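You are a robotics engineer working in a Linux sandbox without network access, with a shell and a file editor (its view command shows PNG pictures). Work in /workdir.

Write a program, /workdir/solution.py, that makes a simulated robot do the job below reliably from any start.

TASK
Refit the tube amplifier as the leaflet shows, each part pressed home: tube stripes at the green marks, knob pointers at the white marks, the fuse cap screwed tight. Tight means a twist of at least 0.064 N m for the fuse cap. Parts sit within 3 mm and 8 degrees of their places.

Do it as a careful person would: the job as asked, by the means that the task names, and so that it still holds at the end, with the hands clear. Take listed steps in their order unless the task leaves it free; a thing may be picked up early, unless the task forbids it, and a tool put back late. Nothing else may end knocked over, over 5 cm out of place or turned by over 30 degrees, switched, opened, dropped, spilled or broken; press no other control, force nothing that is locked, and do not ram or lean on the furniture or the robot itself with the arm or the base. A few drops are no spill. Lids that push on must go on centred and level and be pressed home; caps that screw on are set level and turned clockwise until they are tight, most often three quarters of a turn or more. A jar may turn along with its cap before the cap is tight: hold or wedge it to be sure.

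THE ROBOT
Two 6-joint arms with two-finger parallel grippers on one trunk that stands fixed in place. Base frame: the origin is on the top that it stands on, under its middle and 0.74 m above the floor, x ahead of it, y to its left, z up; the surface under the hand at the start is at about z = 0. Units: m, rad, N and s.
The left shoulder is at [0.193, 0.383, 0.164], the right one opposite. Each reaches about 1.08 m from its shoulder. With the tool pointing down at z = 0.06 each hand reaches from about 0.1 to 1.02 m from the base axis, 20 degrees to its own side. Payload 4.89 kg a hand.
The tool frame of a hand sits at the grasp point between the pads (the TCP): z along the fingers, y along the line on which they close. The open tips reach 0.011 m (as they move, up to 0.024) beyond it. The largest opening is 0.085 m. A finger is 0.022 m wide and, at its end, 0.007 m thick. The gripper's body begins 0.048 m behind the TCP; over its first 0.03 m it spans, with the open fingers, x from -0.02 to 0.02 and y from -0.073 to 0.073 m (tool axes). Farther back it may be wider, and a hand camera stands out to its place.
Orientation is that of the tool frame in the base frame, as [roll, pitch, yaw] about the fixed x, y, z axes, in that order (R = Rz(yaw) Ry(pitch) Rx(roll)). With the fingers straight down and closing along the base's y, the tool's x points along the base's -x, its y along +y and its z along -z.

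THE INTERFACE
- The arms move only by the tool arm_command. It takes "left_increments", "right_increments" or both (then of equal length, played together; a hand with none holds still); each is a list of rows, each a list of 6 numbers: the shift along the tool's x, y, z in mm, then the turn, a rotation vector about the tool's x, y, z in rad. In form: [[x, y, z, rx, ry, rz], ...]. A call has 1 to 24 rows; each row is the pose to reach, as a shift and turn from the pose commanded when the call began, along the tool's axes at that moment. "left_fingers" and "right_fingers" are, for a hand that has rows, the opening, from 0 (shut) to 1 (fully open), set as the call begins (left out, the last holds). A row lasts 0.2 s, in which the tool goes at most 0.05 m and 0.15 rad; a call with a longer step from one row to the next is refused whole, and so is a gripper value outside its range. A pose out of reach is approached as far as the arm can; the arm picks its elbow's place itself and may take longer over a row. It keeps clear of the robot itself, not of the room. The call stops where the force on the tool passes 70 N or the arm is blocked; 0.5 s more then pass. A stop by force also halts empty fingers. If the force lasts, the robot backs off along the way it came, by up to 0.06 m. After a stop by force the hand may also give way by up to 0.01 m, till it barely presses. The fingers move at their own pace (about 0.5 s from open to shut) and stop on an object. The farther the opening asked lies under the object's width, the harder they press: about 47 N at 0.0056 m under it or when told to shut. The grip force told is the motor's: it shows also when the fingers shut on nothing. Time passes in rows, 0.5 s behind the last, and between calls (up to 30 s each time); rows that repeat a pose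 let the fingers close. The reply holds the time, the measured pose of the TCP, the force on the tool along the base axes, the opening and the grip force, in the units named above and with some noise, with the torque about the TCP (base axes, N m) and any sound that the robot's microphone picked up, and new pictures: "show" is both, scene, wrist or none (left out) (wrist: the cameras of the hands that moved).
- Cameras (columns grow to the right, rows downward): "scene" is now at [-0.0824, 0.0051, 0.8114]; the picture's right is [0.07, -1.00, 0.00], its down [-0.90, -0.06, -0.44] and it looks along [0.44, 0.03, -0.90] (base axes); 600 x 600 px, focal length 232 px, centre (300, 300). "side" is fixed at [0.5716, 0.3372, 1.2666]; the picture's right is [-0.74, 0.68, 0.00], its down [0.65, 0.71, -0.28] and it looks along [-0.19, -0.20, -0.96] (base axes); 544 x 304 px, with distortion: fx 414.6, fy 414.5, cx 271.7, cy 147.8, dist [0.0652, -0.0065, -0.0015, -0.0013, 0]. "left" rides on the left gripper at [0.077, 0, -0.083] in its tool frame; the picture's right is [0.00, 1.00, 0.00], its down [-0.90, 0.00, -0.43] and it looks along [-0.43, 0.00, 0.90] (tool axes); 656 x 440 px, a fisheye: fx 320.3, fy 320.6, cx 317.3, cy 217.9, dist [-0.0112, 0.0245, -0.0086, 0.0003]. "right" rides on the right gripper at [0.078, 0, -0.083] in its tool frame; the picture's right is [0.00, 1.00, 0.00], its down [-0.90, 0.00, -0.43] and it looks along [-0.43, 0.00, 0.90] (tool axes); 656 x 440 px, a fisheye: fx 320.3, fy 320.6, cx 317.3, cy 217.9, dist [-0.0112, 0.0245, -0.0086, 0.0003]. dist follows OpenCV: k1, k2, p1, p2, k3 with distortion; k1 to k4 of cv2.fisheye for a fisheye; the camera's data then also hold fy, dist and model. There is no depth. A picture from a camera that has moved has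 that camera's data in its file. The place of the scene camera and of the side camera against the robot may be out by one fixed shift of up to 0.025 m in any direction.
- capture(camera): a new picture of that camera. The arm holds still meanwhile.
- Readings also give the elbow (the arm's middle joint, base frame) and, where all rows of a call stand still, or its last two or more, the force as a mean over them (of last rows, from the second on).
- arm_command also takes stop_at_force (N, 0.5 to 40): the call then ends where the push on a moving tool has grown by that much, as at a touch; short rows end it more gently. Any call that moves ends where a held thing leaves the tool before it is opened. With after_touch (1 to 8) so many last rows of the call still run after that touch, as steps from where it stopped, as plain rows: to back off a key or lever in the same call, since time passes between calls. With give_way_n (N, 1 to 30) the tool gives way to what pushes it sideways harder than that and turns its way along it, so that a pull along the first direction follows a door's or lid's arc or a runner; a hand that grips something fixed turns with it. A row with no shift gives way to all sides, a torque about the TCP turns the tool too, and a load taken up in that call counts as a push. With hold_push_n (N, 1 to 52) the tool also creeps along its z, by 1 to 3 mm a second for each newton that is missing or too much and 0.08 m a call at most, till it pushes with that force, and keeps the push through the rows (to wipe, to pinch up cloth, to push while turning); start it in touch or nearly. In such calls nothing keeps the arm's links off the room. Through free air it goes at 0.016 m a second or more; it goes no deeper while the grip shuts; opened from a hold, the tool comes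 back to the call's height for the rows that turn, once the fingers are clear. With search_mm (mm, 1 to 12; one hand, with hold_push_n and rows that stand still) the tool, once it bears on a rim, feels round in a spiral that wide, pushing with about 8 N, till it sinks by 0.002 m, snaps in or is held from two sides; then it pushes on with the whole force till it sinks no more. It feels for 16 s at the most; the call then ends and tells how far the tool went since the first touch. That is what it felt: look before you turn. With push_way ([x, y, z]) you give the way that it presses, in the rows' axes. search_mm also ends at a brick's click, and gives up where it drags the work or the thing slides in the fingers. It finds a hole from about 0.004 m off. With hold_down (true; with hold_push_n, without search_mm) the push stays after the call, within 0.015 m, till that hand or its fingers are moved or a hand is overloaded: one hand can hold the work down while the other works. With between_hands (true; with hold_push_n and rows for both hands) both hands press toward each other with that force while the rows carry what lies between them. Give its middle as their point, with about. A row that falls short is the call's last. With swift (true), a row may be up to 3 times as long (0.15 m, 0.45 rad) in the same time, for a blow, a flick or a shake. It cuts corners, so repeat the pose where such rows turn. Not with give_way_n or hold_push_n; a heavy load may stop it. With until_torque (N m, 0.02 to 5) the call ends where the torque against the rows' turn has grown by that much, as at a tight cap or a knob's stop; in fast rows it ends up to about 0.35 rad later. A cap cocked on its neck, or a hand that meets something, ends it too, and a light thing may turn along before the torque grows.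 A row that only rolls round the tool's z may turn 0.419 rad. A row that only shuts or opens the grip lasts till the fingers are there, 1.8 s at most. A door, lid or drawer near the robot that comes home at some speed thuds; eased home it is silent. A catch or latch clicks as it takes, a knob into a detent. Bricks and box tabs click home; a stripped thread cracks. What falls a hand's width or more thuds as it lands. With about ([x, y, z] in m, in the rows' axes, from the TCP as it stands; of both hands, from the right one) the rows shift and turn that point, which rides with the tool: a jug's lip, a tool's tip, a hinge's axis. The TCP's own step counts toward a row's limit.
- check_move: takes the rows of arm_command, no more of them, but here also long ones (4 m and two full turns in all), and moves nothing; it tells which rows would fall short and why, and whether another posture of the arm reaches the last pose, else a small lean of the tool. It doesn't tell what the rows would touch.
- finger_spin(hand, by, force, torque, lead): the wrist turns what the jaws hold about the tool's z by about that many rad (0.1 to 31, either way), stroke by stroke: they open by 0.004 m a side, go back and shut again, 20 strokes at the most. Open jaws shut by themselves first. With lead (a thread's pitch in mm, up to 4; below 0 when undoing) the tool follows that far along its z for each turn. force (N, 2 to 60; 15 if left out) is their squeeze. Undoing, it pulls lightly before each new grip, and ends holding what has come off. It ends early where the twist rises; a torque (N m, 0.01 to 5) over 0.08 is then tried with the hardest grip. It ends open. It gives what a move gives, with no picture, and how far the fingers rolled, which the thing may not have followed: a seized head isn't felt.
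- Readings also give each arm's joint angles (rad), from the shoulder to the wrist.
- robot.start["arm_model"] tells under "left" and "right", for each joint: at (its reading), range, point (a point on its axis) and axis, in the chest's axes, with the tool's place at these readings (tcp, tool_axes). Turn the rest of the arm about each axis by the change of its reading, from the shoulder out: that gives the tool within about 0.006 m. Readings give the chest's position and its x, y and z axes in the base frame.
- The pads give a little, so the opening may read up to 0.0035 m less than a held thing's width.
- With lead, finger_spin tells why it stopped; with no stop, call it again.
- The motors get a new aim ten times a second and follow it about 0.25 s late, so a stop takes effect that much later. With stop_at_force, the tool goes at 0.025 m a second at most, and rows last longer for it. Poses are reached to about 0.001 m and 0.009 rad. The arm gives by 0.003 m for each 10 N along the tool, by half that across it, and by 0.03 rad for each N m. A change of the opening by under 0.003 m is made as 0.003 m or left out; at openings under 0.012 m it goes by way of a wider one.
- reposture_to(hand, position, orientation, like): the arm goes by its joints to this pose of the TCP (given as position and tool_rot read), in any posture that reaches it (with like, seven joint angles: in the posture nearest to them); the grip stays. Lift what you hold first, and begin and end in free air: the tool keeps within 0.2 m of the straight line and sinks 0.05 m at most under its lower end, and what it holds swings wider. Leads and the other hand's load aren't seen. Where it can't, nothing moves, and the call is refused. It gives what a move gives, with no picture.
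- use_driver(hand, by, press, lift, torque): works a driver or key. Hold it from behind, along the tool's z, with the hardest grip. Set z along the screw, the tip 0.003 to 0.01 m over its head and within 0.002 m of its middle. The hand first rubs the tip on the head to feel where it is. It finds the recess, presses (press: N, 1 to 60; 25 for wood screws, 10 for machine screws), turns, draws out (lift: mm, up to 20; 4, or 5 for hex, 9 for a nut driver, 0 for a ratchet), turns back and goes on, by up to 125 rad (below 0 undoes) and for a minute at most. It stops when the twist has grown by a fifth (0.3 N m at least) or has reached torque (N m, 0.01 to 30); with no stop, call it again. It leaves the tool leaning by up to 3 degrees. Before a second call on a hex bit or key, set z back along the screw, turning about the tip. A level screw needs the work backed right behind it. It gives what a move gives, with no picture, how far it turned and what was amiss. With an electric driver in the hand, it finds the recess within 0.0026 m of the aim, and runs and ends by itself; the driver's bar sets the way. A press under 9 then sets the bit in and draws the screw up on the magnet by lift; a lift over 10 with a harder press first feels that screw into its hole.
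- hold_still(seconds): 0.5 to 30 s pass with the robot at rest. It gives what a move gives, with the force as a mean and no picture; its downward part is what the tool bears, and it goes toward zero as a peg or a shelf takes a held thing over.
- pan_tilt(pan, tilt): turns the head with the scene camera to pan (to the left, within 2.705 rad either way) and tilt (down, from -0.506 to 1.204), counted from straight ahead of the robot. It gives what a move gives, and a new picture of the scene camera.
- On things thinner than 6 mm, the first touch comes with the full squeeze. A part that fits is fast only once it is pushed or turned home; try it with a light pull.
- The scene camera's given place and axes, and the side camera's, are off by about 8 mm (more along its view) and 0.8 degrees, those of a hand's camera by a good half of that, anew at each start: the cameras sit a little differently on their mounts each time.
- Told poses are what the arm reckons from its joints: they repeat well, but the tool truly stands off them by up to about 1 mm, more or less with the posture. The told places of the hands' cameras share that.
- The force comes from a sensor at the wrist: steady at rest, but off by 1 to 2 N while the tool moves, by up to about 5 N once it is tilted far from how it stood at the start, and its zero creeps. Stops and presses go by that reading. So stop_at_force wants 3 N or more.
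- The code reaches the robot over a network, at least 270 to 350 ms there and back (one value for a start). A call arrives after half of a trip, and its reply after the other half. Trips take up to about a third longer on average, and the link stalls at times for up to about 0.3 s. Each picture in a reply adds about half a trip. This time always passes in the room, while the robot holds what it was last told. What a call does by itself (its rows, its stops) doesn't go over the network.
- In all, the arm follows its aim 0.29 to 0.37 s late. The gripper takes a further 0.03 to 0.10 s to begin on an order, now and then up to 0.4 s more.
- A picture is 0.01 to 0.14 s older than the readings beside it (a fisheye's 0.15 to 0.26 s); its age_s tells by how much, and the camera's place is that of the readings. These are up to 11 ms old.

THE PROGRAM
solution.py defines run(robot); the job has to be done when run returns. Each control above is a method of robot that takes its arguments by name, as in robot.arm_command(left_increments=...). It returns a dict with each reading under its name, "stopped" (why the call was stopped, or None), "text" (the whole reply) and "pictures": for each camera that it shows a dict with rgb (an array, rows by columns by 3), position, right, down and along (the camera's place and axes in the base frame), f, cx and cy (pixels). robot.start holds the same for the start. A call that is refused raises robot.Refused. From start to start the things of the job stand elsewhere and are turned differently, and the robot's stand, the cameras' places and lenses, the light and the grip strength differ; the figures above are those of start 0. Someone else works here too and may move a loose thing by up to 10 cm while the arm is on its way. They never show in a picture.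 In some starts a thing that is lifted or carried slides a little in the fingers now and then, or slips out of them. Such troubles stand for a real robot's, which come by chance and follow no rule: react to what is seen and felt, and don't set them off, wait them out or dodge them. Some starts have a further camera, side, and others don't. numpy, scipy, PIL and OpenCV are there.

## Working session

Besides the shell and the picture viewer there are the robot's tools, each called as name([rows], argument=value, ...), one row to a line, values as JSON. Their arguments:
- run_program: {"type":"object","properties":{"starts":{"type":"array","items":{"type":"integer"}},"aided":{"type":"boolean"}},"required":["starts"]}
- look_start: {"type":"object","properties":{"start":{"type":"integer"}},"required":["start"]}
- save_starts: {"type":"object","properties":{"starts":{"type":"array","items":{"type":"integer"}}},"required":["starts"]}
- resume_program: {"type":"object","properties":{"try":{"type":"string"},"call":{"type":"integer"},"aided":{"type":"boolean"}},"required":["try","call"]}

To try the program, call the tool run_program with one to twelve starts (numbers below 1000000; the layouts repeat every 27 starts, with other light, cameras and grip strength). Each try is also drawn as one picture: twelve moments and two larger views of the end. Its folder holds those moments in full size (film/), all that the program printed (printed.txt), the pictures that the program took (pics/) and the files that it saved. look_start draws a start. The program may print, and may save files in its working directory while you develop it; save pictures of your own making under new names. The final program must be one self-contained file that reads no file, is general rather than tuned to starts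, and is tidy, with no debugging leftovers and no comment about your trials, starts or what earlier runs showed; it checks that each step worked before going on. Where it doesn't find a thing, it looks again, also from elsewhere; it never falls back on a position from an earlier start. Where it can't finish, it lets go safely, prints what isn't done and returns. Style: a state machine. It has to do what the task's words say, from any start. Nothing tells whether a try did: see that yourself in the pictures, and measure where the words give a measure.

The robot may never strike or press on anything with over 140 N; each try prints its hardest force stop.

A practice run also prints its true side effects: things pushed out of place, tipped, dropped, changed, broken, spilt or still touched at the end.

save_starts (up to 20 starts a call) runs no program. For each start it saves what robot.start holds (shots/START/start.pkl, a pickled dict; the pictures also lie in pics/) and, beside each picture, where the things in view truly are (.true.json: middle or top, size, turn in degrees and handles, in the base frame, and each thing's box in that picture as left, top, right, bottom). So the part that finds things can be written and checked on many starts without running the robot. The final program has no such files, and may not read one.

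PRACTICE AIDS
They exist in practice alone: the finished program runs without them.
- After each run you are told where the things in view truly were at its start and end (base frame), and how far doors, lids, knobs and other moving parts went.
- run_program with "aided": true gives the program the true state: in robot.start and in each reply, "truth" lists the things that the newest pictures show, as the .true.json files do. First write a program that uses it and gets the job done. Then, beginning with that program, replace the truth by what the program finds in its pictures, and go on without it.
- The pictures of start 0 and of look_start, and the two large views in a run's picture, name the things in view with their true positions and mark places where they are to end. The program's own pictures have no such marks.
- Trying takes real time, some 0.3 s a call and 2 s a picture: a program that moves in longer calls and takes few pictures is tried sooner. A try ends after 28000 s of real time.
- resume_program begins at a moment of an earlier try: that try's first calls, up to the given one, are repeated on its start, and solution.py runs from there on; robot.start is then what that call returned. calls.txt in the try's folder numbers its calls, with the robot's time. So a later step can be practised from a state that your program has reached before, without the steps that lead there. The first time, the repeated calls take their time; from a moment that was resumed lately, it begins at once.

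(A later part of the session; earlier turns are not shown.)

```bash
cd /workdir && ls && wc -l src/* solution.py
```

```text
__pycache__
bak
dev
pics
runs
shots
solution.py
src
start0
v
   145 src/a_geometry.py
   152 src/b_solids.py
   109 src/c_parts.py
   147 src/d_camera.py
   116 src/e_amp.py
   326 src/f_fit.py
   118 src/g_find.py
   153 src/h_bench.py
    91 src/i_room.py
   283 src/j_plan.py
   145 src/k_arms.py
   475 src/l_job.py
  2350 solution.py
  4610 total
```

```bash
cd /workdir && cat src/l_job.py
```

```text
# ---------------------------------------------------------------- the job

# Where the right hand looks from in a survey, as TCP, heading in degrees and tilt; the left hand mirrors them.
# The first ones lie over the amplifier and serve to calibrate the camera.
SURVEY_VIEWS = [((0.36, -0.01, 0.26), 0, 0.2), ((0.5, -0.02, 0.36), 0, 0.0), ((0.45, -0.03, 0.33), 170, 0.1), ((0.36, 0.1, 0.29), 90, 0.15),
                ((0.35, -0.15, 0.3), 90, 0.15), ((0.26, -0.14, 0.3), 0, 0.15), ((0.2, -0.17, 0.3), 160, 0.15), ((0.36, -0.42, 0.32), 90, 0.2),
                ((0.52, -0.32, 0.33), 0, 0.1), ((0.31, -0.34, 0.32), 0, 0.2), ((0.4, -0.5, 0.32), -60, 0.2)]
CALIBRATION_VIEWS = 6
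HOVER_Z = {**{kind: z + 0.012 for kind, z in MOUTH_Z.items()}, "shield can": 0.14, "fuse cap": 0.1}
# The push under which a part finds into its seat, how deep it then is at least, and the pushes that take it home.
LEAD_IN = {**dict.fromkeys(SEATS, 14), "capacitor": 25, "fuse": 6, "fuse cap": 6}
ENTERED = {**dict.fromkeys(SEATS, 4 * MM), "fuse cap": 3 * MM}
GRIP_PUSHES, TOP_PUSHES = (25, 35), (38, 52)
# What is tried after one, two and three failures at a seat: a shift along the camera's heading, and a turn.
TRIMS = [(0.0, 0.0), (0.0, 0.0), (1.2 * MM, 0.07), (-1.2 * MM, -0.07)]
CERTAIN = 0.3
TIGHT_TWIST, LEAST_TURN = 0.12, 4.5
FAILURES_PER_PICK, STEPS_PER_PART = 5, 150


class State(Enum):
    SURVEY = auto()
    CHOOSE = auto()
    INSPECT = auto()
    NUDGE = auto()
    PICK = auto()
    ASSESS = auto()
    PASS_OVER = auto()
    SET_DOWN = auto()
    ALIGN = auto()
    ENTER = auto()
    PRESS = auto()
    TAMP = auto()
    SCREW = auto()
    RELEASE = auto()
    RECOVER = auto()
    FINISH = auto()


class Job:
    """The state machine.  Each state is a method that does one step and returns the next state."""

    def __init__(self, robot):
        self.arms, self.bench = Arms(robot), Bench(None)
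        self.planner = Planner(self.bench)
        self.random = np.random.default_rng(0)
        self.part, self.views, self.angles = None, [], []
        self.surveys = self.steps = self.failures = self.stalls = 0
        self.needs_survey = True

    def run(self):
        state = State.CHOOSE
        while state is not State.FINISH and self.steps < STEPS_PER_PART:
            self.steps += 1
            state = self.step(state)
        self.finish()

    def step(self, state):
        try:
            return getattr(self, state.name.lower())()
        except Setback as setback:
            print(f"Setback: {setback}.")
            if isinstance(setback, OutOfReach):
                self.planner.avoid(setback.pose)
            self.needs_survey |= isinstance(setback, Dropped)
            self.failures += 1
            return State.RECOVER

    @property
    def kind(self):
        """The kind of part that the leaflet asks for next, or None."""
        return next((kind for kind, seats in SEATS.items() if (kind, seats[-1]) not in self.bench.fitted), None)

    @property
    def holder(self):
        return next((hand for hand in HANDS if self.arms.load[hand]), None)

    # ------------------------------------------------------------ moving about

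    def rise(self, hand):
        pose = self.arms.pose(hand)
        lifted = self.planner.lifted(pose, self.arms.load[hand])
        if lifted is not pose and self.arms.line(lifted, 0.02):
            raise Setback(f"the {hand} hand could not rise")

    def cross(self, hand, joints, opening=None):
        """Take an arm to a posture through free air."""
        arms = self.arms
        points = carried_points(max(arms.pose(hand).opening, opening or 0), arms.load[hand])
        route = find_route(hand, arms.joints(hand), joints, points, Obstacles(self.planner.solids() + arms.solids(other(hand))))
        if route is None:
            raise OutOfReach(poses_at(hand, joints)[0])
        arms.follow(hand, route, None if arms.load[hand] else opening)

    def rest(self, hand, postures):
        """Take an arm to the first of these postures, unless it is in one of them."""
        if all(np.abs(self.arms.joints(hand) - posture).max() > 0.1 for posture in postures):
            self.rise(hand)
            self.cross(hand, postures[0])

    def travel(self, goal, *beyond):
        """Take a hand to a pose: up out of the clutter, across and down.  The other arm makes way for it and the poses beyond."""
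        if goal.joints is None:
            raise OutOfReach(goal)
        above = self.planner.lifted(goal, self.arms.load[goal.hand])
        self.rise(goal.hand)
        self.rest(other(goal.hand), list(self.planner.clear_rests(above, goal, *beyond)) or REST_POSTURES[-1:])
        self.cross(goal.hand, above.joints, goal.opening)
        if above is not goal:
            self.arms.approach(goal)

    # ------------------------------------------------------------ looking

    def look_around(self, hand):
        views = []
        for place, angle, tilt in SURVEY_VIEWS:
            jitter = self.random.uniform(-1, 1, 4) * (0.03, 0.03, 0.01, 0.5) * (self.surveys > 1)
            pose = Pose(hand, (place + jitter[:3]) * MIRROR[hand], facing((np.radians(angle) + jitter[3]) * MIRROR[hand][1], tilt))
            if self.planner.can_reach(self.planner.obstacles(), pose):
                self.travel(pose)
                views.append(self.arms.look(hand))
        return views

    def calibrate(self, views):
        """Calibrate both cameras on the empty amplifier, and find it."""
        frames = []
        for hand, camera in self.arms.cameras.items():
            camera.mount, frame, count, scatter = calibrate(views[hand][:CALIBRATION_VIEWS], find_amplifier(views[hand][0]))
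            if count < 20 or scatter > 0.5:
                raise Setback(f"the {hand} camera did not make out the amplifier")
            for view in views[hand]:
                view.set_mount(camera.mount)
            camera.table_tint = table_tint(views[hand])
            frames.append(frame)
        self.bench.amplifier = Frame(np.mean([frame.origin for frame in frames], 0), np.mean([frame.angle for frame in frames]))

    def find_amplifier_again(self, views, least):
        """Refine the amplifier's frame by at least so many sightings of its landmarks.  If it was moved, go by its deck first."""
        known = self.bench.amplifier
        frame, count = locate(views, known, 6 * MM, known.origin)
        if count < least:
            frame = fit_plate(views, "deck", DECK_CORNERS, known, 0.06, 0.2)[0]
            frame, count = locate(views, frame, 8 * MM, frame.origin)
        if count >= least:
            self.bench.amplifier = frame

    def lose_track(self):
        """Note that the chosen part is not where it was thought to be."""
        self.bench.loose.remove(self.part)
        self.bench.mistakes.append(self.part)

    def sight(self, hand):
        """Look at the chosen part and refine its pose.  Returns whether it is still there; if not, look for it nearby."""
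        bench, part, view = self.bench, self.part, self.arms.look(hand)
        seen = bench.refit(part, [view], 3 * MM, part.kind in TWO_ENDED and part.certainty < CERTAIN)
        if seen.score < 0.55 * bench.least_score(seen):
            self.lose_track()
            bench.find_flat([view], TableMap([view], 0.015, bench.large_solids()), 2)
            self.needs_survey = bench.missing(part.kind) > 0
            return False
        self.views = (self.views if gap(seen.middle, part.middle) < 3 * MM else []) + [view]
        if len(self.views) > 1:
            seen = bench.refit(seen, self.views, MM)
        self.part = bench.loose[bench.loose.index(part)] = read_details(seen, view, bench.sight_of(part))
        return True

    def measure(self, hand, views):
        """Find out how a hand's load sits in its fingers.  Returns the load in the base frame."""
        pose = self.arms.pose(hand)
        part = fit_held(self.arms.carried(hand), pose.axes, views)
        for view in views:
            part = read_details(part, view)
        self.arms.load[hand] = part.relative(pose)
        return part

    # ------------------------------------------------------------ working at a seat

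    def placing(self, z):
        """The pose that holds the load over its seat, with its foot at this height."""
        shift, swing = TRIMS[self.stalls % len(TRIMS)]
        foot = self.bench.seat(self.kind, z) + shift * level(self.angles[0])
        return placing(self.holder, self.arms.load[self.holder], foot, self.angles[0] + swing * (self.kind in MARK_HEADING))

    def depth(self):
        """How far the load's foot is below the mouth of its seat."""
        return self.bench.seat(self.kind, MOUTH_Z[self.kind])[2] - self.arms.carried(self.holder).at(0.0)[2]

    def stroke(self, angles, **options):
        """Take the cap anew at the first of these headings, and turn it through them.  Returns whether the robot stopped."""
        arms, hand = self.arms, self.holder
        cap = standing(self.kind, self.bench.seat(self.kind, 0.0), arms.carried(hand).at(0.0)[2])
        if abs(wrap(heading(arms.pose(hand).axes[:, 0]) - angles[0])) > 0.08:
            arms.let_go(hand, RELEASE_SPARE)
            arms.line(top_grip(hand, cap, level(angles[0])))
            arms.grip(hand, cap)
        return arms.push(hand, 4, [placing(hand, arms.load[hand], cap.at(0.0), angle) for angle in angles], **options)

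    def is_tight(self, slack):
        """Turn the cap on in small steps, and tell whether the twist rises from its slack reading to that of a tight cap."""
        arms, hand = self.arms, self.holder
        for _ in range(10):
            if arms.twist(hand) - slack > TIGHT_TWIST:
                return True
            arms.play([arms.pose(hand).rolled(0.015)] * 2)
        return False

    def note_fitted(self, hand):
        self.bench.fitted.append((self.kind, self.bench.next_seat(self.kind)))
        self.steps = 0
        self.planner.avoided.clear()
        self.rise(hand)

    # ------------------------------------------------------------ the states

    def survey(self):
        """Look over the whole table with both hands, and find the amplifier and the parts."""
        self.surveys += 1
        self.steps += 10
        views = {hand: self.look_around(hand) for hand in HANDS[::-1]}
        if self.bench.amplifier is None:
            self.calibrate(views)
        else:
            self.find_amplifier_again(views["left"] + views["right"], 6)
        self.bench.survey(views["left"] + views["right"])
        self.needs_survey = False
        return State.CHOOSE

    def choose(self):
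        """Choose what is in the way on the amplifier, or else the part of the next kind that is easiest to grip."""
        bench = self.bench
        if self.kind is None:
            return State.FINISH
        parts = list(filter(bench.on_amplifier, bench.loose)) or [part for part in bench.loose if part.kind == self.kind]
        if self.needs_survey or not parts:
            return State.SURVEY
        self.part = cheapest([(1.0, part) for part in parts], lambda part: np.clip(self.planner.grip(part, part)[1] - 1, 0, 100))[0]
        return State.INSPECT

    def inspect(self):
        """Look closely at the chosen part: where it is, where its mark points, and which end is its top."""
        kind, along, self.views = self.part.kind, heading(self.part.axis), []
        if self.part.is_upright:
            ways = [(0.0, -0.1)] + [(angle, -0.2) for angle in (2.1, -2.1) if kind in TUBES]
        elif kind in TUBES:
            ways = [(along + np.pi / 2, -0.55), (along - np.pi / 2, -0.55)]
        else:
            ways = [(along, -0.3), (along + np.pi, -0.3)]
        for angle, tilt in ways:
            if self.views and (self.part.mark is not None or self.part.certainty > CERTAIN):
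                break
            pose = self.planner.viewpoint(self.part, angle, tilt, self.bench.sight_of(self.part))
            if pose is not None:
                self.travel(pose)
                if not self.sight(pose.hand):
                    return State.CHOOSE
        return State.PICK

    def nudge(self):
        """Push a part out of a gap where the fingers have no room, or else clear a neighbour away."""
        bench, part = self.bench, self.part
        push = None if part.is_upright else self.planner.nudge(part)
        if push is None:
            for neighbour in sorted(bench.loose, key=lambda thing: gap(thing.middle, part.middle)):
                if neighbour is not part and gap(neighbour.middle, part.middle) < 0.15 and self.planner.grip(neighbour, neighbour)[0]:
                    self.part = neighbour
                    return State.INSPECT
            bench.mistakes.append(part)
            print(f"There is no way to grip the {part.kind}.")
            return State.SURVEY
        first, last, pushed = push
        self.travel(first, last)
        self.arms.line(last, 4 * MM, stop_at_force=6)
        reached = self.arms.pose(first.hand)
        self.arms.line(reached.shifted(6 * MM * unit(first.position - last.position)))
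        self.part = bench.loose[bench.loose.index(part)] = replace(pushed, middle=pushed.middle + (reached.position - last.position) * (1, 1, 0))
        return State.INSPECT

    def pick(self):
        """Take a last look from just over the part, grip it and lift it."""
        planned = self.part
        grip = self.planner.grip(planned, planned)[0]
        if grip is None:
            return State.NUDGE
        self.travel(grip.backed(APPROACH), grip)
        if not self.sight(grip.hand):
            return State.CHOOSE
        adjusted = following(grip, planned, self.part)
        if self.part.axis @ planned.axis < 0 or not adjusted.is_near(grip, 5 * MM):
            return State.PICK
        try:
            self.arms.approach(adjusted)
            self.arms.grip(grip.hand, self.part)
        except Setback:
            self.lose_track()
            self.planner.avoid(grip)
            self.needs_survey = True
            raise
        self.bench.loose.remove(self.part)
        self.failures = self.stalls = 0
        self.rise(grip.hand)
        return State.ASSESS

    def assess(self):
        """Decide by how the load sits whether it can go to its seat or has to be gripped anew."""
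        hand = self.holder
        if hangs(self.arms.load[hand]):
            self.measure(hand, [self.arms.look(hand)])
        load = self.arms.load[hand]
        if load.kind != self.kind or self.failures >= FAILURES_PER_PICK:
            return State.SET_DOWN
        if not hangs(load):
            return State.PASS_OVER if can_take_over(load) else State.SET_DOWN
        if self.planner.seating(hand, load, self.planner.obstacles()):
            return State.ALIGN
        self.failures += 1
        return State.PASS_OVER if load.kind in SIDE_GRIPS else State.SET_DOWN

    def pass_over(self):
        """Pass the load to the other hand: from a grip at its side to one at its top, or back."""
        arms, giver, taker = self.arms, self.holder, other(self.holder)
        meeting = self.planner.meeting(giver, arms.load[giver])
        if meeting is None:
            return State.SET_DOWN
        holding, grip = meeting
        if not arms.pose(giver).is_near(holding, 0.01):
            self.travel(holding)
        self.rise(taker)
        self.cross(taker, grip.backed(STAND_OFF).joints, grip.opening)
        expected = arms.carried(giver)
        part = self.measure(giver, [arms.look(giver), arms.look(taker)])
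        if part.axis @ expected.axis < 0.98:
            return State.ASSESS
        if hangs(arms.load[giver]):
            grip = side_grip(taker, part, grip.axes[:, 2])
        else:
            grip = self.planner.taking(arms.pose(giver), part, part.marked_side if part.kind in TUBES else grip.axes[:, 0])
            if grip is None:
                return State.SET_DOWN
        self.cross(taker, grip.backed(STAND_OFF).joints, grip.opening)
        arms.approach(grip)
        arms.grip(taker, part)
        arms.let_go(giver, SPARES[0])
        arms.line(arms.pose(giver).backed(STAND_OFF), 0.02)
        return State.ASSESS

    def set_down(self):
        """Put the load where it can be gripped in a better way."""
        arms, hand = self.arms, self.holder
        pose = self.planner.setting_down(hand, arms.load[hand])
        if pose is None:
            raise Setback(f"there is no place for the {arms.load[hand].kind}")
        self.travel(pose.shifted(0.025 * Z), pose)
        arms.line(pose.shifted(-2 * MM * Z), 2 * MM, stop_at_force=5)
        self.bench.loose.append(arms.load[hand].moved(pose))
        self.planner.avoided.clear()
        arms.let_go(hand, SPARES[0])
        arms.line(arms.pose(hand).backed(APPROACH), 0.02)
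        return State.CHOOSE

    def align(self):
        """Check where the amplifier stands, hold the load over its seat and measure both in the same picture."""
        arms, bench, hand = self.arms, self.bench, self.holder
        overview = self.planner.overview(hand, arms.load[hand])
        if overview:
            self.travel(overview)
            self.find_amplifier_again([arms.look(hand)], 2)
        self.angles = self.planner.seating(hand, arms.load[hand], self.planner.obstacles())
        if not self.angles:
            return State.ASSESS
        self.travel(self.placing(HOVER_Z[self.kind]), self.placing(RELEASE_Z[self.kind]))
        view = arms.look(hand)
        bench.amplifier = locate([view], bench.amplifier, 3 * MM, bench.seat(self.kind, 0.0))[0]
        self.measure(hand, [view])
        self.angles = self.planner.seating(hand, arms.load[hand], self.planner.obstacles())
        return State.ENTER if self.angles else State.ASSESS

    def enter(self):
        """Lower the load till it bears on something.  One that touches early has slid down in the fingers."""
        arms, hand, kind = self.arms, self.holder, self.kind
        arms.snaps = 0
        arms.approach(self.placing(HOVER_Z[kind] - 4 * MM))
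        if kind == "shield can":
            arms.approach(self.placing(MOUTH_Z[kind] + 8 * MM))
        arms.line(self.placing(RELEASE_Z[kind] - (0 if kind == "fuse" else 2 * MM)), 2 * MM, stop_at_force=5)
        if self.depth() < -MM:
            arms.load[hand].middle += self.depth() * arms.load[hand].axis
        return State.PRESS

    def press(self):
        """Press the load home, feeling for the way in if it rests on the rim."""
        arms, hand, kind = self.arms, self.holder, self.kind
        if self.depth() < ENTERED[kind]:
            arms.push(hand, LEAD_IN[kind])
        if self.depth() < ENTERED[kind] and kind != "capacitor":
            arms.push(hand, max(LEAD_IN[kind], 8), search_mm=3)
        if self.depth() < ENTERED[kind] and not arms.snaps:
            self.stalls += 1
            raise Setback(f"the {kind} did not go into its seat")
        if kind == "fuse cap":
            return State.SCREW
        return State.RELEASE if kind != "fuse" and arms.press(hand, GRIP_PUSHES) else State.TAMP

    def tamp(self):
        """Let the part go in its seat, press on its top with shut fingers, and feel whether it is home."""
        arms, hand, kind = self.arms, self.holder, self.kind
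        top = self.bench.seat(kind, HOME_Z[kind] + SHAPES[kind].length)
        home = Pose(hand, top, frame_about(-Z, arms.pose(hand).axes[:, 0])).backed(finger_reach(0.0))
        arms.let_go(hand, RELEASE_SPARE)
        arms.line(home.shifted(0.028 * Z), 0.01)
        arms.set_fingers(hand, 0.0)
        arms.line(home.shifted(-6 * MM * Z), 2 * MM, stop_at_force=4)
        snapped = arms.press(hand, (5,) if kind == "fuse" else TOP_PUSHES)
        excess = arms.pose(hand).position[2] - home.position[2]
        arms.line(home.shifted(0.028 * Z), 0.01)
        if snapped or -4 * MM < excess < 2 * MM:
            self.note_fitted(hand)
            return State.CHOOSE
        if excess > 0:
            self.bench.loose.append(standing(kind, top, HOME_Z[kind] + excess))
        self.needs_survey = excess < 0
        raise Setback(f"the {kind} is not home")

    def screw(self):
        """Turn the cap clockwise, stroke by stroke, till it is tight.  One that is tight too soon is cocked, and is undone."""
        arms, hand, turned = self.arms, self.holder, 0.0
        angles, slack = np.arange(self.angles[0], self.angles[-1], -0.05), arms.twist(hand)
        while turned < 8 * np.pi:
            tight = self.stroke(angles, until_torque=TIGHT_TWIST) and self.is_tight(slack)
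            turned += wrap(angles[0] - heading(arms.pose(hand).axes[:, 0]))
            if tight:
                break
        if tight and turned > LEAST_TURN:
            return State.RELEASE
        for _ in range(int(min(turned, LEAST_TURN) / np.ptp(angles)) + 2):
            self.stroke(angles[::-1])
        raise Setback("the fuse cap did not take the thread")

    def release(self):
        """Let the fitted part go and lift the hand clear of it."""
        hand = self.holder
        self.arms.let_go(hand, RELEASE_SPARE)
        self.note_fitted(hand)
        return State.CHOOSE

    def recover(self):
        """Get the hands clear after a setback, and go on from what they hold."""
        arms = self.arms
        for hand in HANDS:
            pose = arms.pose(hand)
            surroundings = Obstacles(self.planner.solids() + arms.solids(other(hand)))
            if not arms.load[hand] and surroundings.room(pose.points(20), 0.02) < 0.015 and pose.backed(APPROACH).joints is not None:
                arms.line(pose.backed(APPROACH), 0.02)
        if self.holder:
            self.rise(self.holder)
            return State.ASSESS
        return State.CHOOSE

    def finish(self):
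        """Put down what is still held, take both arms away, and say what is not done."""
        for _ in range(3):
            if self.holder:
                self.step(State.SET_DOWN)
        for hand in HANDS:
            try:
                self.rest(hand, REST_POSTURES)
            except Setback as setback:
                print(f"Setback: {setback}.")
        left = [kind for kind, seats in SEATS.items() for seat in seats if (kind, seat) not in self.bench.fitted]
        print(f"Not fitted: {', '.join(left)}." if left else "The amplifier is refitted.")


def run(robot):
    Job(robot).run()
```

```bash
cd /workdir/dev && cat t9.py && export OMP_NUM_THREADS=1 OPENBLAS_NUM_THREADS=1 && time python t9.py 2>&1 | tail -60
```

```text
from lib import *
from multiprocessing import Pool
def one(s):
    V,amp,_=scan(s); t=time.process_time(); b=Bench(amp); b.survey(V); T=truth(s); out=[]
    for o in T:
        k=NAME[o['name']]; c=np.array(o['centre']); m=min([p for p in b.loose if p.kind==k],key=lambda p:gap(p.middle,c),default=None)
        e=np.linalg.norm(m.middle-c)*1000 if m else 999
        if e>3: out.append((k,o['centre'],round(float(e),1),m and round(m.score,2)))
    pickle.dump((b.amplifier.__dict__,b.rack.__dict__,b.leaflet.__dict__,[p.__dict__ for p in b.loose],b.top,b.bare),open(f'cache/bench{s}.pkl','wb'))
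    M={k:b.missing(k) for k in SEATS if b.missing(k)}
    if M or out: print(s,round(time.process_time()-t,1),M,out,flush=True)
if __name__=='__main__':
    Pool(2).map(one,[int(a) for a in sys.argv[1:]] or range(27),1)
6 22.5 {} [('knob', [0.214, -0.297, 0.01], 3.2, 0.52)]
11 30.9 {} [('red tube', [0.397, 0.244, 0.033], 5.4, 0.41)]
15 20.0 {} [('black tube', [0.525, 0.402, 0.015], 3.4, 0.53)]
25 19.0 {'knob': 1} [('knob', [0.019, -0.291, 0.01], 91.7, 0.45)]
real	4m50.789s
user	9m16.190s
sys	0m2.594s
```

```bash
cd /workdir && cat src/k_arms.py src/h_bench.py
```

```text
# ---------------------------------------------------------------- driving the arms

ROW_SHIFT, ROW_TURN, ROWS_PER_CALL = 0.044, 0.13, 22


class Setback(Exception):
    """A step did not work out."""


class Dropped(Setback):
    """A load has left its hand."""


class OutOfReach(Setback):
    def __init__(self, pose):
        super().__init__(f"the {pose.hand} arm fell short of {pose.position.round(3)}")
        self.pose = pose


def stations(rows):
    """Shares of a way that is so many rows long.  The last steps are short, so that the arm settles on its aim."""
    left = np.r_[np.linspace(rows, 0.27, max(int(np.ceil(rows - 0.27)), 0) + 1)[1:], 0.09, 0.0]
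    return 1 - left[left < rows] / rows if rows > 0 else np.ones(1)


class Arms:
    """The robot's two arms: their state, their loads, their cameras and their moves."""

    def __init__(self, robot):
        self.robot, self.reading = robot, dict(robot.start)
        self.cameras = {hand: Camera() for hand in HANDS}
        self.load = dict.fromkeys(HANDS)
        self.snaps = 0

    def pose(self, hand):
        axes = Rotation.from_euler("xyz", self.reading[f"{hand}_tool_rot"]).as_matrix()
        return Pose(hand, np.array(self.reading[f"{hand}_position"], float), axes, self.reading[f"{hand}_grip_width"])

    def joints(self, hand):
        joints = self.pose(hand).joints
        return np.delete(self.reading[f"{hand}_joint angles"], 2) if joints is None else joints

    def twist(self, hand):
        """The torque with which the tool turns its load clockwise, seen from above."""
        return self.reading[f"{hand}_wrist_torque"][2]

    def carried(self, hand):
        """The hand's load in the base frame."""
        return self.load[hand].moved(self.pose(hand))

    def solids(self, hand):
        return link_solids(hand, self.joints(hand)) + self.pose(hand).boxes() + (self.carried(hand).solids() if self.load[hand] else [])

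    def note(self, reply):
        """Take in the readings of a reply, and notice a load that has left its hand."""
        self.reading.update(reply)
        self.snaps += "heard: snap" in reply["text"]
        for hand, load in self.load.items():
            if load and self.pose(hand).opening < 0.5 * grip_width(load):
                self.load[hand] = None
                raise Dropped(f"the {load.kind} slipped out of the {hand} hand")

    def look(self, hand):
        """Take a picture.  Only the palm can hide a load; any part of the robot can hide what is on the table."""
        self.note(self.robot.capture(camera=hand))
        *fingers, palm = self.pose(hand).bodies()[:11]
        links = POST + link_solids(hand, self.joints(hand)) + link_solids(other(hand), self.joints(other(hand)))
        rest = fingers + self.pose(other(hand)).bodies() + [link.skin() for link in links]
        return View(self.cameras[hand], self.reading["pictures"][hand], self.pose(hand).position,
                    [palm] if any(self.load.values()) else [palm] + rest)

    def play(self, poses, opening=None, **options):
        """Take a tool through these poses.  Returns whether the robot stopped on the way."""
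        hand = poses[0].hand
        if opening is not None:
            options[f"{hand}_fingers"] = float(np.clip(opening / WIDEST, 0, 1))
        for first in range(0, len(poses), ROWS_PER_CALL):
            start, batch = self.pose(hand), poses[first:first + ROWS_PER_CALL]
            rows = [np.r_[(pose.position - start.position) @ start.axes / MM, rotvec(start.axes.T @ pose.axes)].tolist() for pose in batch]
            try:
                self.note(self.robot.arm_command(**{f"{hand}_increments": rows}, **options))
            except self.robot.Refused as refusal:
                raise Setback(f"the {hand} arm refused a move: {refusal}") from None
            if "out of reach" in self.reading["text"] and not self.pose(hand).is_near(batch[-1], 3 * MM):
                raise OutOfReach(poses[-1])
            if self.reading["stopped"]:
                return True
        return False

    def line(self, goal, step=ROW_SHIFT, **options):
        """Move a tool in a straight line, by this much a row.  Returns whether the robot stopped on the way."""
        start = self.pose(goal.hand)
        shift, swing = goal.position - start.position, rotvec(goal.axes @ start.axes.T)
        shares = stations(max(np.linalg.norm(shift) / step, np.linalg.norm(swing) / ROW_TURN))
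        return self.play([Pose(goal.hand, start.position + share * shift, turn(swing, share) @ start.axes) for share in shares], **options)

    def approach(self, goal):
        """Move a tool in a straight line that is meant to be free, but stop at a touch."""
        if self.line(goal, 0.02, stop_at_force=8):
            raise Setback(f"the {goal.hand} hand touched something on its way")

    def follow(self, hand, waypoints, opening=None):
        """Move an arm along straight lines in joint space."""
        poses = []
        for start, end in zip(waypoints, waypoints[1:]):
            joints = sweep(start, end, 0.01)
            tcps, axes, _ = forward(hand, joints)
            turns = Rotation.from_matrix(axes[1:] @ axes[:-1].transpose(0, 2, 1)).magnitude()
            rows = np.r_[0, np.cumsum(np.maximum(np.linalg.norm(np.diff(tcps, axis=0), axis=1) / ROW_SHIFT, turns / ROW_TURN))]
            if rows[-1] > 1e-3:
                poses += poses_at(hand, np.stack([np.interp(stations(rows[-1]) * rows[-1], rows, angles) for angles in joints.T], -1))
        if self.play(poses or [self.pose(hand)], opening):
            raise Setback(f"the {hand} arm was stopped on its way: {self.reading['stopped']}")

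    def push(self, hand, force, poses=None, **options):
        """Push straight down with this force while the tool stands still or goes through these poses."""
        pose = self.pose(hand)
        return self.play(poses or [pose] * 3, hold_push_n=force, push_way=(-Z @ pose.axes).tolist(), **options)

    def press(self, hand, forces):
        """Push down ever harder till something snaps.  Returns whether it did."""
        for force in forces:
            if not self.snaps:
                self.push(hand, force)
        return self.snaps > 0

    def set_fingers(self, hand, opening):
        self.play([self.pose(hand)] * 2, opening)

    def grip(self, hand, part):
        """Shut the fingers on a part that lies between them, and check that they hold it."""
        opening = self.pose(hand).opening
        self.set_fingers(hand, 0.0)
        load = part.relative(self.pose(hand))
        load = replace(load, middle=load.middle * (1, 0, 1), axis=unit(load.axis * (1, 0, 1)))
        if not -3.5 * MM < self.pose(hand).opening - grip_width(load) < 4 * MM:
            self.set_fingers(hand, opening)
            raise Setback(f"the {hand} hand did not get hold of the {part.kind}")
        self.load[hand] = load

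    def let_go(self, hand, spare):
        self.load[hand] = None
        self.set_fingers(hand, self.pose(hand).opening + spare)


# ---------------------------------------------------------------- the bench

LYING = TUBES + ("capacitor", "shield can")
LEAST_SCORE = {"brown tube": 0.35, "black tube": 0.39, "red tube": 0.37, "capacitor": 0.45, "shield can": 0.37,
               "fuse": 0.1, "fuse cap": 0.38, "knob": 0.37}
LEAST_SCORE_IN_RACK = {"brown tube": 0.29, "black tube": 0.19, "red tube": 0.28}
RACK_FLOOR = {"fuse": 0.004, **dict.fromkeys(TUBES, 0.006)}


def standing(kind, place, floor):
    return Part(kind, at_height(place, floor + SHAPES[kind].length / 2), Z)


class Bench:
    """Where the fixtures stand, and which parts lie loose or are fitted."""

    def __init__(self, amplifier):
        self.amplifier, self.rack, self.leaflet = amplifier, None, None
        self.top = self.bare = None
        self.loose, self.fitted, self.mistakes = [], [], []

    def large_solids(self):
        amplifier, leaflet = self.amplifier, self.leaflet
        lean = np.arctan2(LEAFLET_DEPTH, LEAFLET_HEIGHT)
        board = Box(leaflet(np.array([LEAFLET_DEPTH / 2 + 4, 0, LEAFLET_HEIGHT / 2]) * MM), turn(Z, leaflet.angle) @ turn(Y, lean),
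                    np.array([5, LEAFLET_HALF, np.hypot(LEAFLET_DEPTH, LEAFLET_HEIGHT) / 2 + 4]) * MM)
        back = leaflet.box((LEAFLET_DEPTH / 2, -LEAFLET_HALF, 0), (LEAFLET_DEPTH + 50, LEAFLET_HALF + 5, LEAFLET_HEIGHT / 2))
        transformers = [amplifier.box((48, side * 97, 57), (102, side * 163, 117)) for side in (-1, 1)]
        return [amplifier.box((-117, -166, 0), (108, 166, 57)), board, back] + transformers

    def rack_solid(self):
        return self.rack.box((-RACK_HALF, -RACK_HALF, 0), (RACK_HALF, RACK_HALF, RACK_Z / MM))

    def fittings(self):
        """The sockets, clamps, shafts and the fuse holder."""
        sizes = {"brown tube": (17, SOCKET_Z), "black tube": (17, SOCKET_Z), "red tube": (17, SOCKET_Z),
                 "capacitor": (18, CLAMP_Z), "fuse": (8.5, HOLDER_Z), "knob": (5, SHAFT_Z)}
        return [Cylinder(self.amplifier([x * MM, y * MM, DECK_Z]), self.amplifier([x * MM, y * MM, top]), radius * MM)
                for kind, (radius, top) in sizes.items() for x, y in SEATS[kind]]

    def fitted_parts(self):
        return [standing(kind, self.amplifier([x * MM, y * MM, 0]), HOME_Z[kind]) for kind, (x, y) in self.fitted]

    def solids(self, leave_out=None):
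        parts = [solid for part in self.loose + self.fitted_parts() if part is not leave_out for solid in part.solids()]
        return self.large_solids() + [self.rack_solid()] + self.fittings() + POST + parts

    def in_sight(self, points, eye, others=()):
        """Which points no fixture hides from the eye."""
        sight_lines = points[:, None] + unit(eye - points)[:, None] * np.geomspace(2 * MM, 0.16, 16)[:, None]
        return np.all([solid.distance(sight_lines).min(1) > 0 for solid in [*self.large_solids(), self.rack_solid(), *others]], 0)

    def sight_of(self, part):
        """A test like in_sight for the points of a loose part, which the other parts may hide as well."""
        others = [solid for thing in self.loose + self.fitted_parts() if thing is not part and gap(thing.middle, part.middle) < 0.2
                  for solid in thing.solids()]
        return lambda points, eye: self.in_sight(points, eye, others)

    def in_rack(self, part):
        return part.is_upright and np.abs(self.rack.local(part.middle)[:2]).max() < RACK_HALF * MM and part.kind in RACK_FLOOR

    def free_holes(self):
        holes = [self.rack([x * RACK_PITCH, y * RACK_PITCH, 0]) for x, y in product((-1, 0, 1), repeat=2)]
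        return [hole for hole in holes if all(gap(hole, part.middle) > 0.02 for part in self.loose)]

    def on_amplifier(self, part):
        return part.middle[2] > DECK_Z and self.large_solids()[0].distance(at_height(part.middle, DECK_Z / 2)) < 0

    def next_seat(self, kind):
        return SEATS[kind][sum(fitted == kind for fitted, _ in self.fitted)]

    def seat(self, kind, z):
        """The point at this height over the next free seat of a kind."""
        return self.amplifier([*np.multiply(self.next_seat(kind), MM), z])

    def missing(self, kind):
        return len(SEATS[kind]) - sum(part.kind == kind for part in self.loose + self.fitted_parts())

    def least_score(self, part):
        """How well a part has to fit the views of a survey to be believed."""
        return (LEAST_SCORE_IN_RACK if part.kind in TUBES and self.in_rack(part) else LEAST_SCORE)[part.kind]

    def is_possible(self, part):
        """Whether a part is over the table and in nothing else."""
        core = np.array([part.at(share * part.shape.length) for share in (0.3, 0.5, 0.7)])
        return read_map(self.top, part.middle) and all(solid.distance(core).min() > 0.4 * part.shape.radius for solid in self.solids())

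    def refutations(self, part):
        """How often a closer look has shown that there is no such part at this place."""
        return sum(wrong.kind == part.kind and gap(wrong.middle, part.middle) < 0.01 for wrong in self.mistakes)

    def accept(self, candidates):
        """Add the best of these fits, as far as parts of their kinds are missing."""
        for part in sorted(candidates, key=lambda part: self.refutations(part) + self.least_score(part) - part.score):
            if part.score > self.least_score(part) and self.missing(part.kind) and self.is_possible(part):
                self.loose.append(part)

    def find_in_rack(self, views):
        """Add the tubes and the fuse that stand in the rack's holes."""
        self.accept([fit_upright(standing(kind, hole, RACK_FLOOR[kind]), views, MM, self.in_sight)
                     for hole in self.free_holes() for kind in TUBES if self.missing(kind)])
        holes = self.free_holes()
        if self.missing("fuse") and holes:
            table = TableMap(views, RACK_Z)
            wood = [table.colour("wood")[np.linalg.norm((table.points - hole)[..., :2], axis=-1) < 9 * MM].mean() for hole in holes]
            self.loose.append(standing("fuse", holes[np.argmax(wood)], RACK_FLOOR["fuse"]))

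    def unclaimed(self, table):
        """The places of a map that lie over the table top and in nothing known."""
        return self.top & np.all([solid.distance(table.points) > 4 * MM for solid in self.solids()], 0)

    def find_flat(self, views, table, spare):
        """Add parts that stand or lie flat on the table, from so many more guesses than there are parts missing."""
        allowed, fits = self.unclaimed(table), []
        for kind in filter(self.missing, SEATS):
            count = self.missing(kind) + spare
            if kind in LYING:
                guesses = table.guesses(kind, lying_axes(kind, SHAPES[kind].resting_rise), 0.0, allowed, count)
                fits += [fit_resting(guess, views, 4 * MM, self.in_sight) for guess in guesses]
            elif kind != "fuse":
                guesses = table.guesses(kind, [Z], 0.0, allowed, count) if kind == "knob" else cap_guesses(views, allowed, count)
                fits += [fit_upright(guess, views, 3 * MM, self.in_sight) for guess in guesses]
        self.accept(fits)

    def find_leaning(self, views):
        table = TableMap(views, 0.028, self.large_solids())
        allowed = self.unclaimed(table)
        self.accept([fit_resting(guess, views, 5 * MM, self.in_sight, lean=0.2)
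                     for kind in filter(self.missing, LYING) for rise in (-0.7, -0.3, 0.3, 0.7)
                     for guess in table.guesses(kind, lying_axes(kind, rise), 0.0, allowed, 2)])

    def refit(self, part, views, reach, either_way=False):
        """A loose part, fitted anew to these views, if asked also with its ends swapped."""
        in_sight, lean = self.sight_of(part), 0.004 + 0.2 * abs(part.axis[2])
        if part.is_upright:
            return polish(fit_upright(part, views, reach, in_sight), views, upright, np.array([MM, MM]), in_sight)
        ways = [part, part.reversed()] if either_way else [part]
        best = max((fit_resting(way, views, reach, in_sight, lean) for way in ways), key=lambda found: found.score)
        return polish(best, views, resting, np.array([MM, MM, 0.03, lean]), in_sight)

    def survey(self, views):
        """Find the rack, the leaflet and all loose parts anew."""
        self.rack, self.leaflet = find_rack(views)[0], find_leaflet(views, self.amplifier)[0]
        self.top, self.bare = find_table(views)
        self.loose = []
        self.find_in_rack(views)
        table = TableMap(views, 0.015, self.large_solids())
        for spare in (2, 6):
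            self.find_flat(views, table, spare)
        if any(map(self.missing, LYING)):
            self.find_leaning(views)
```

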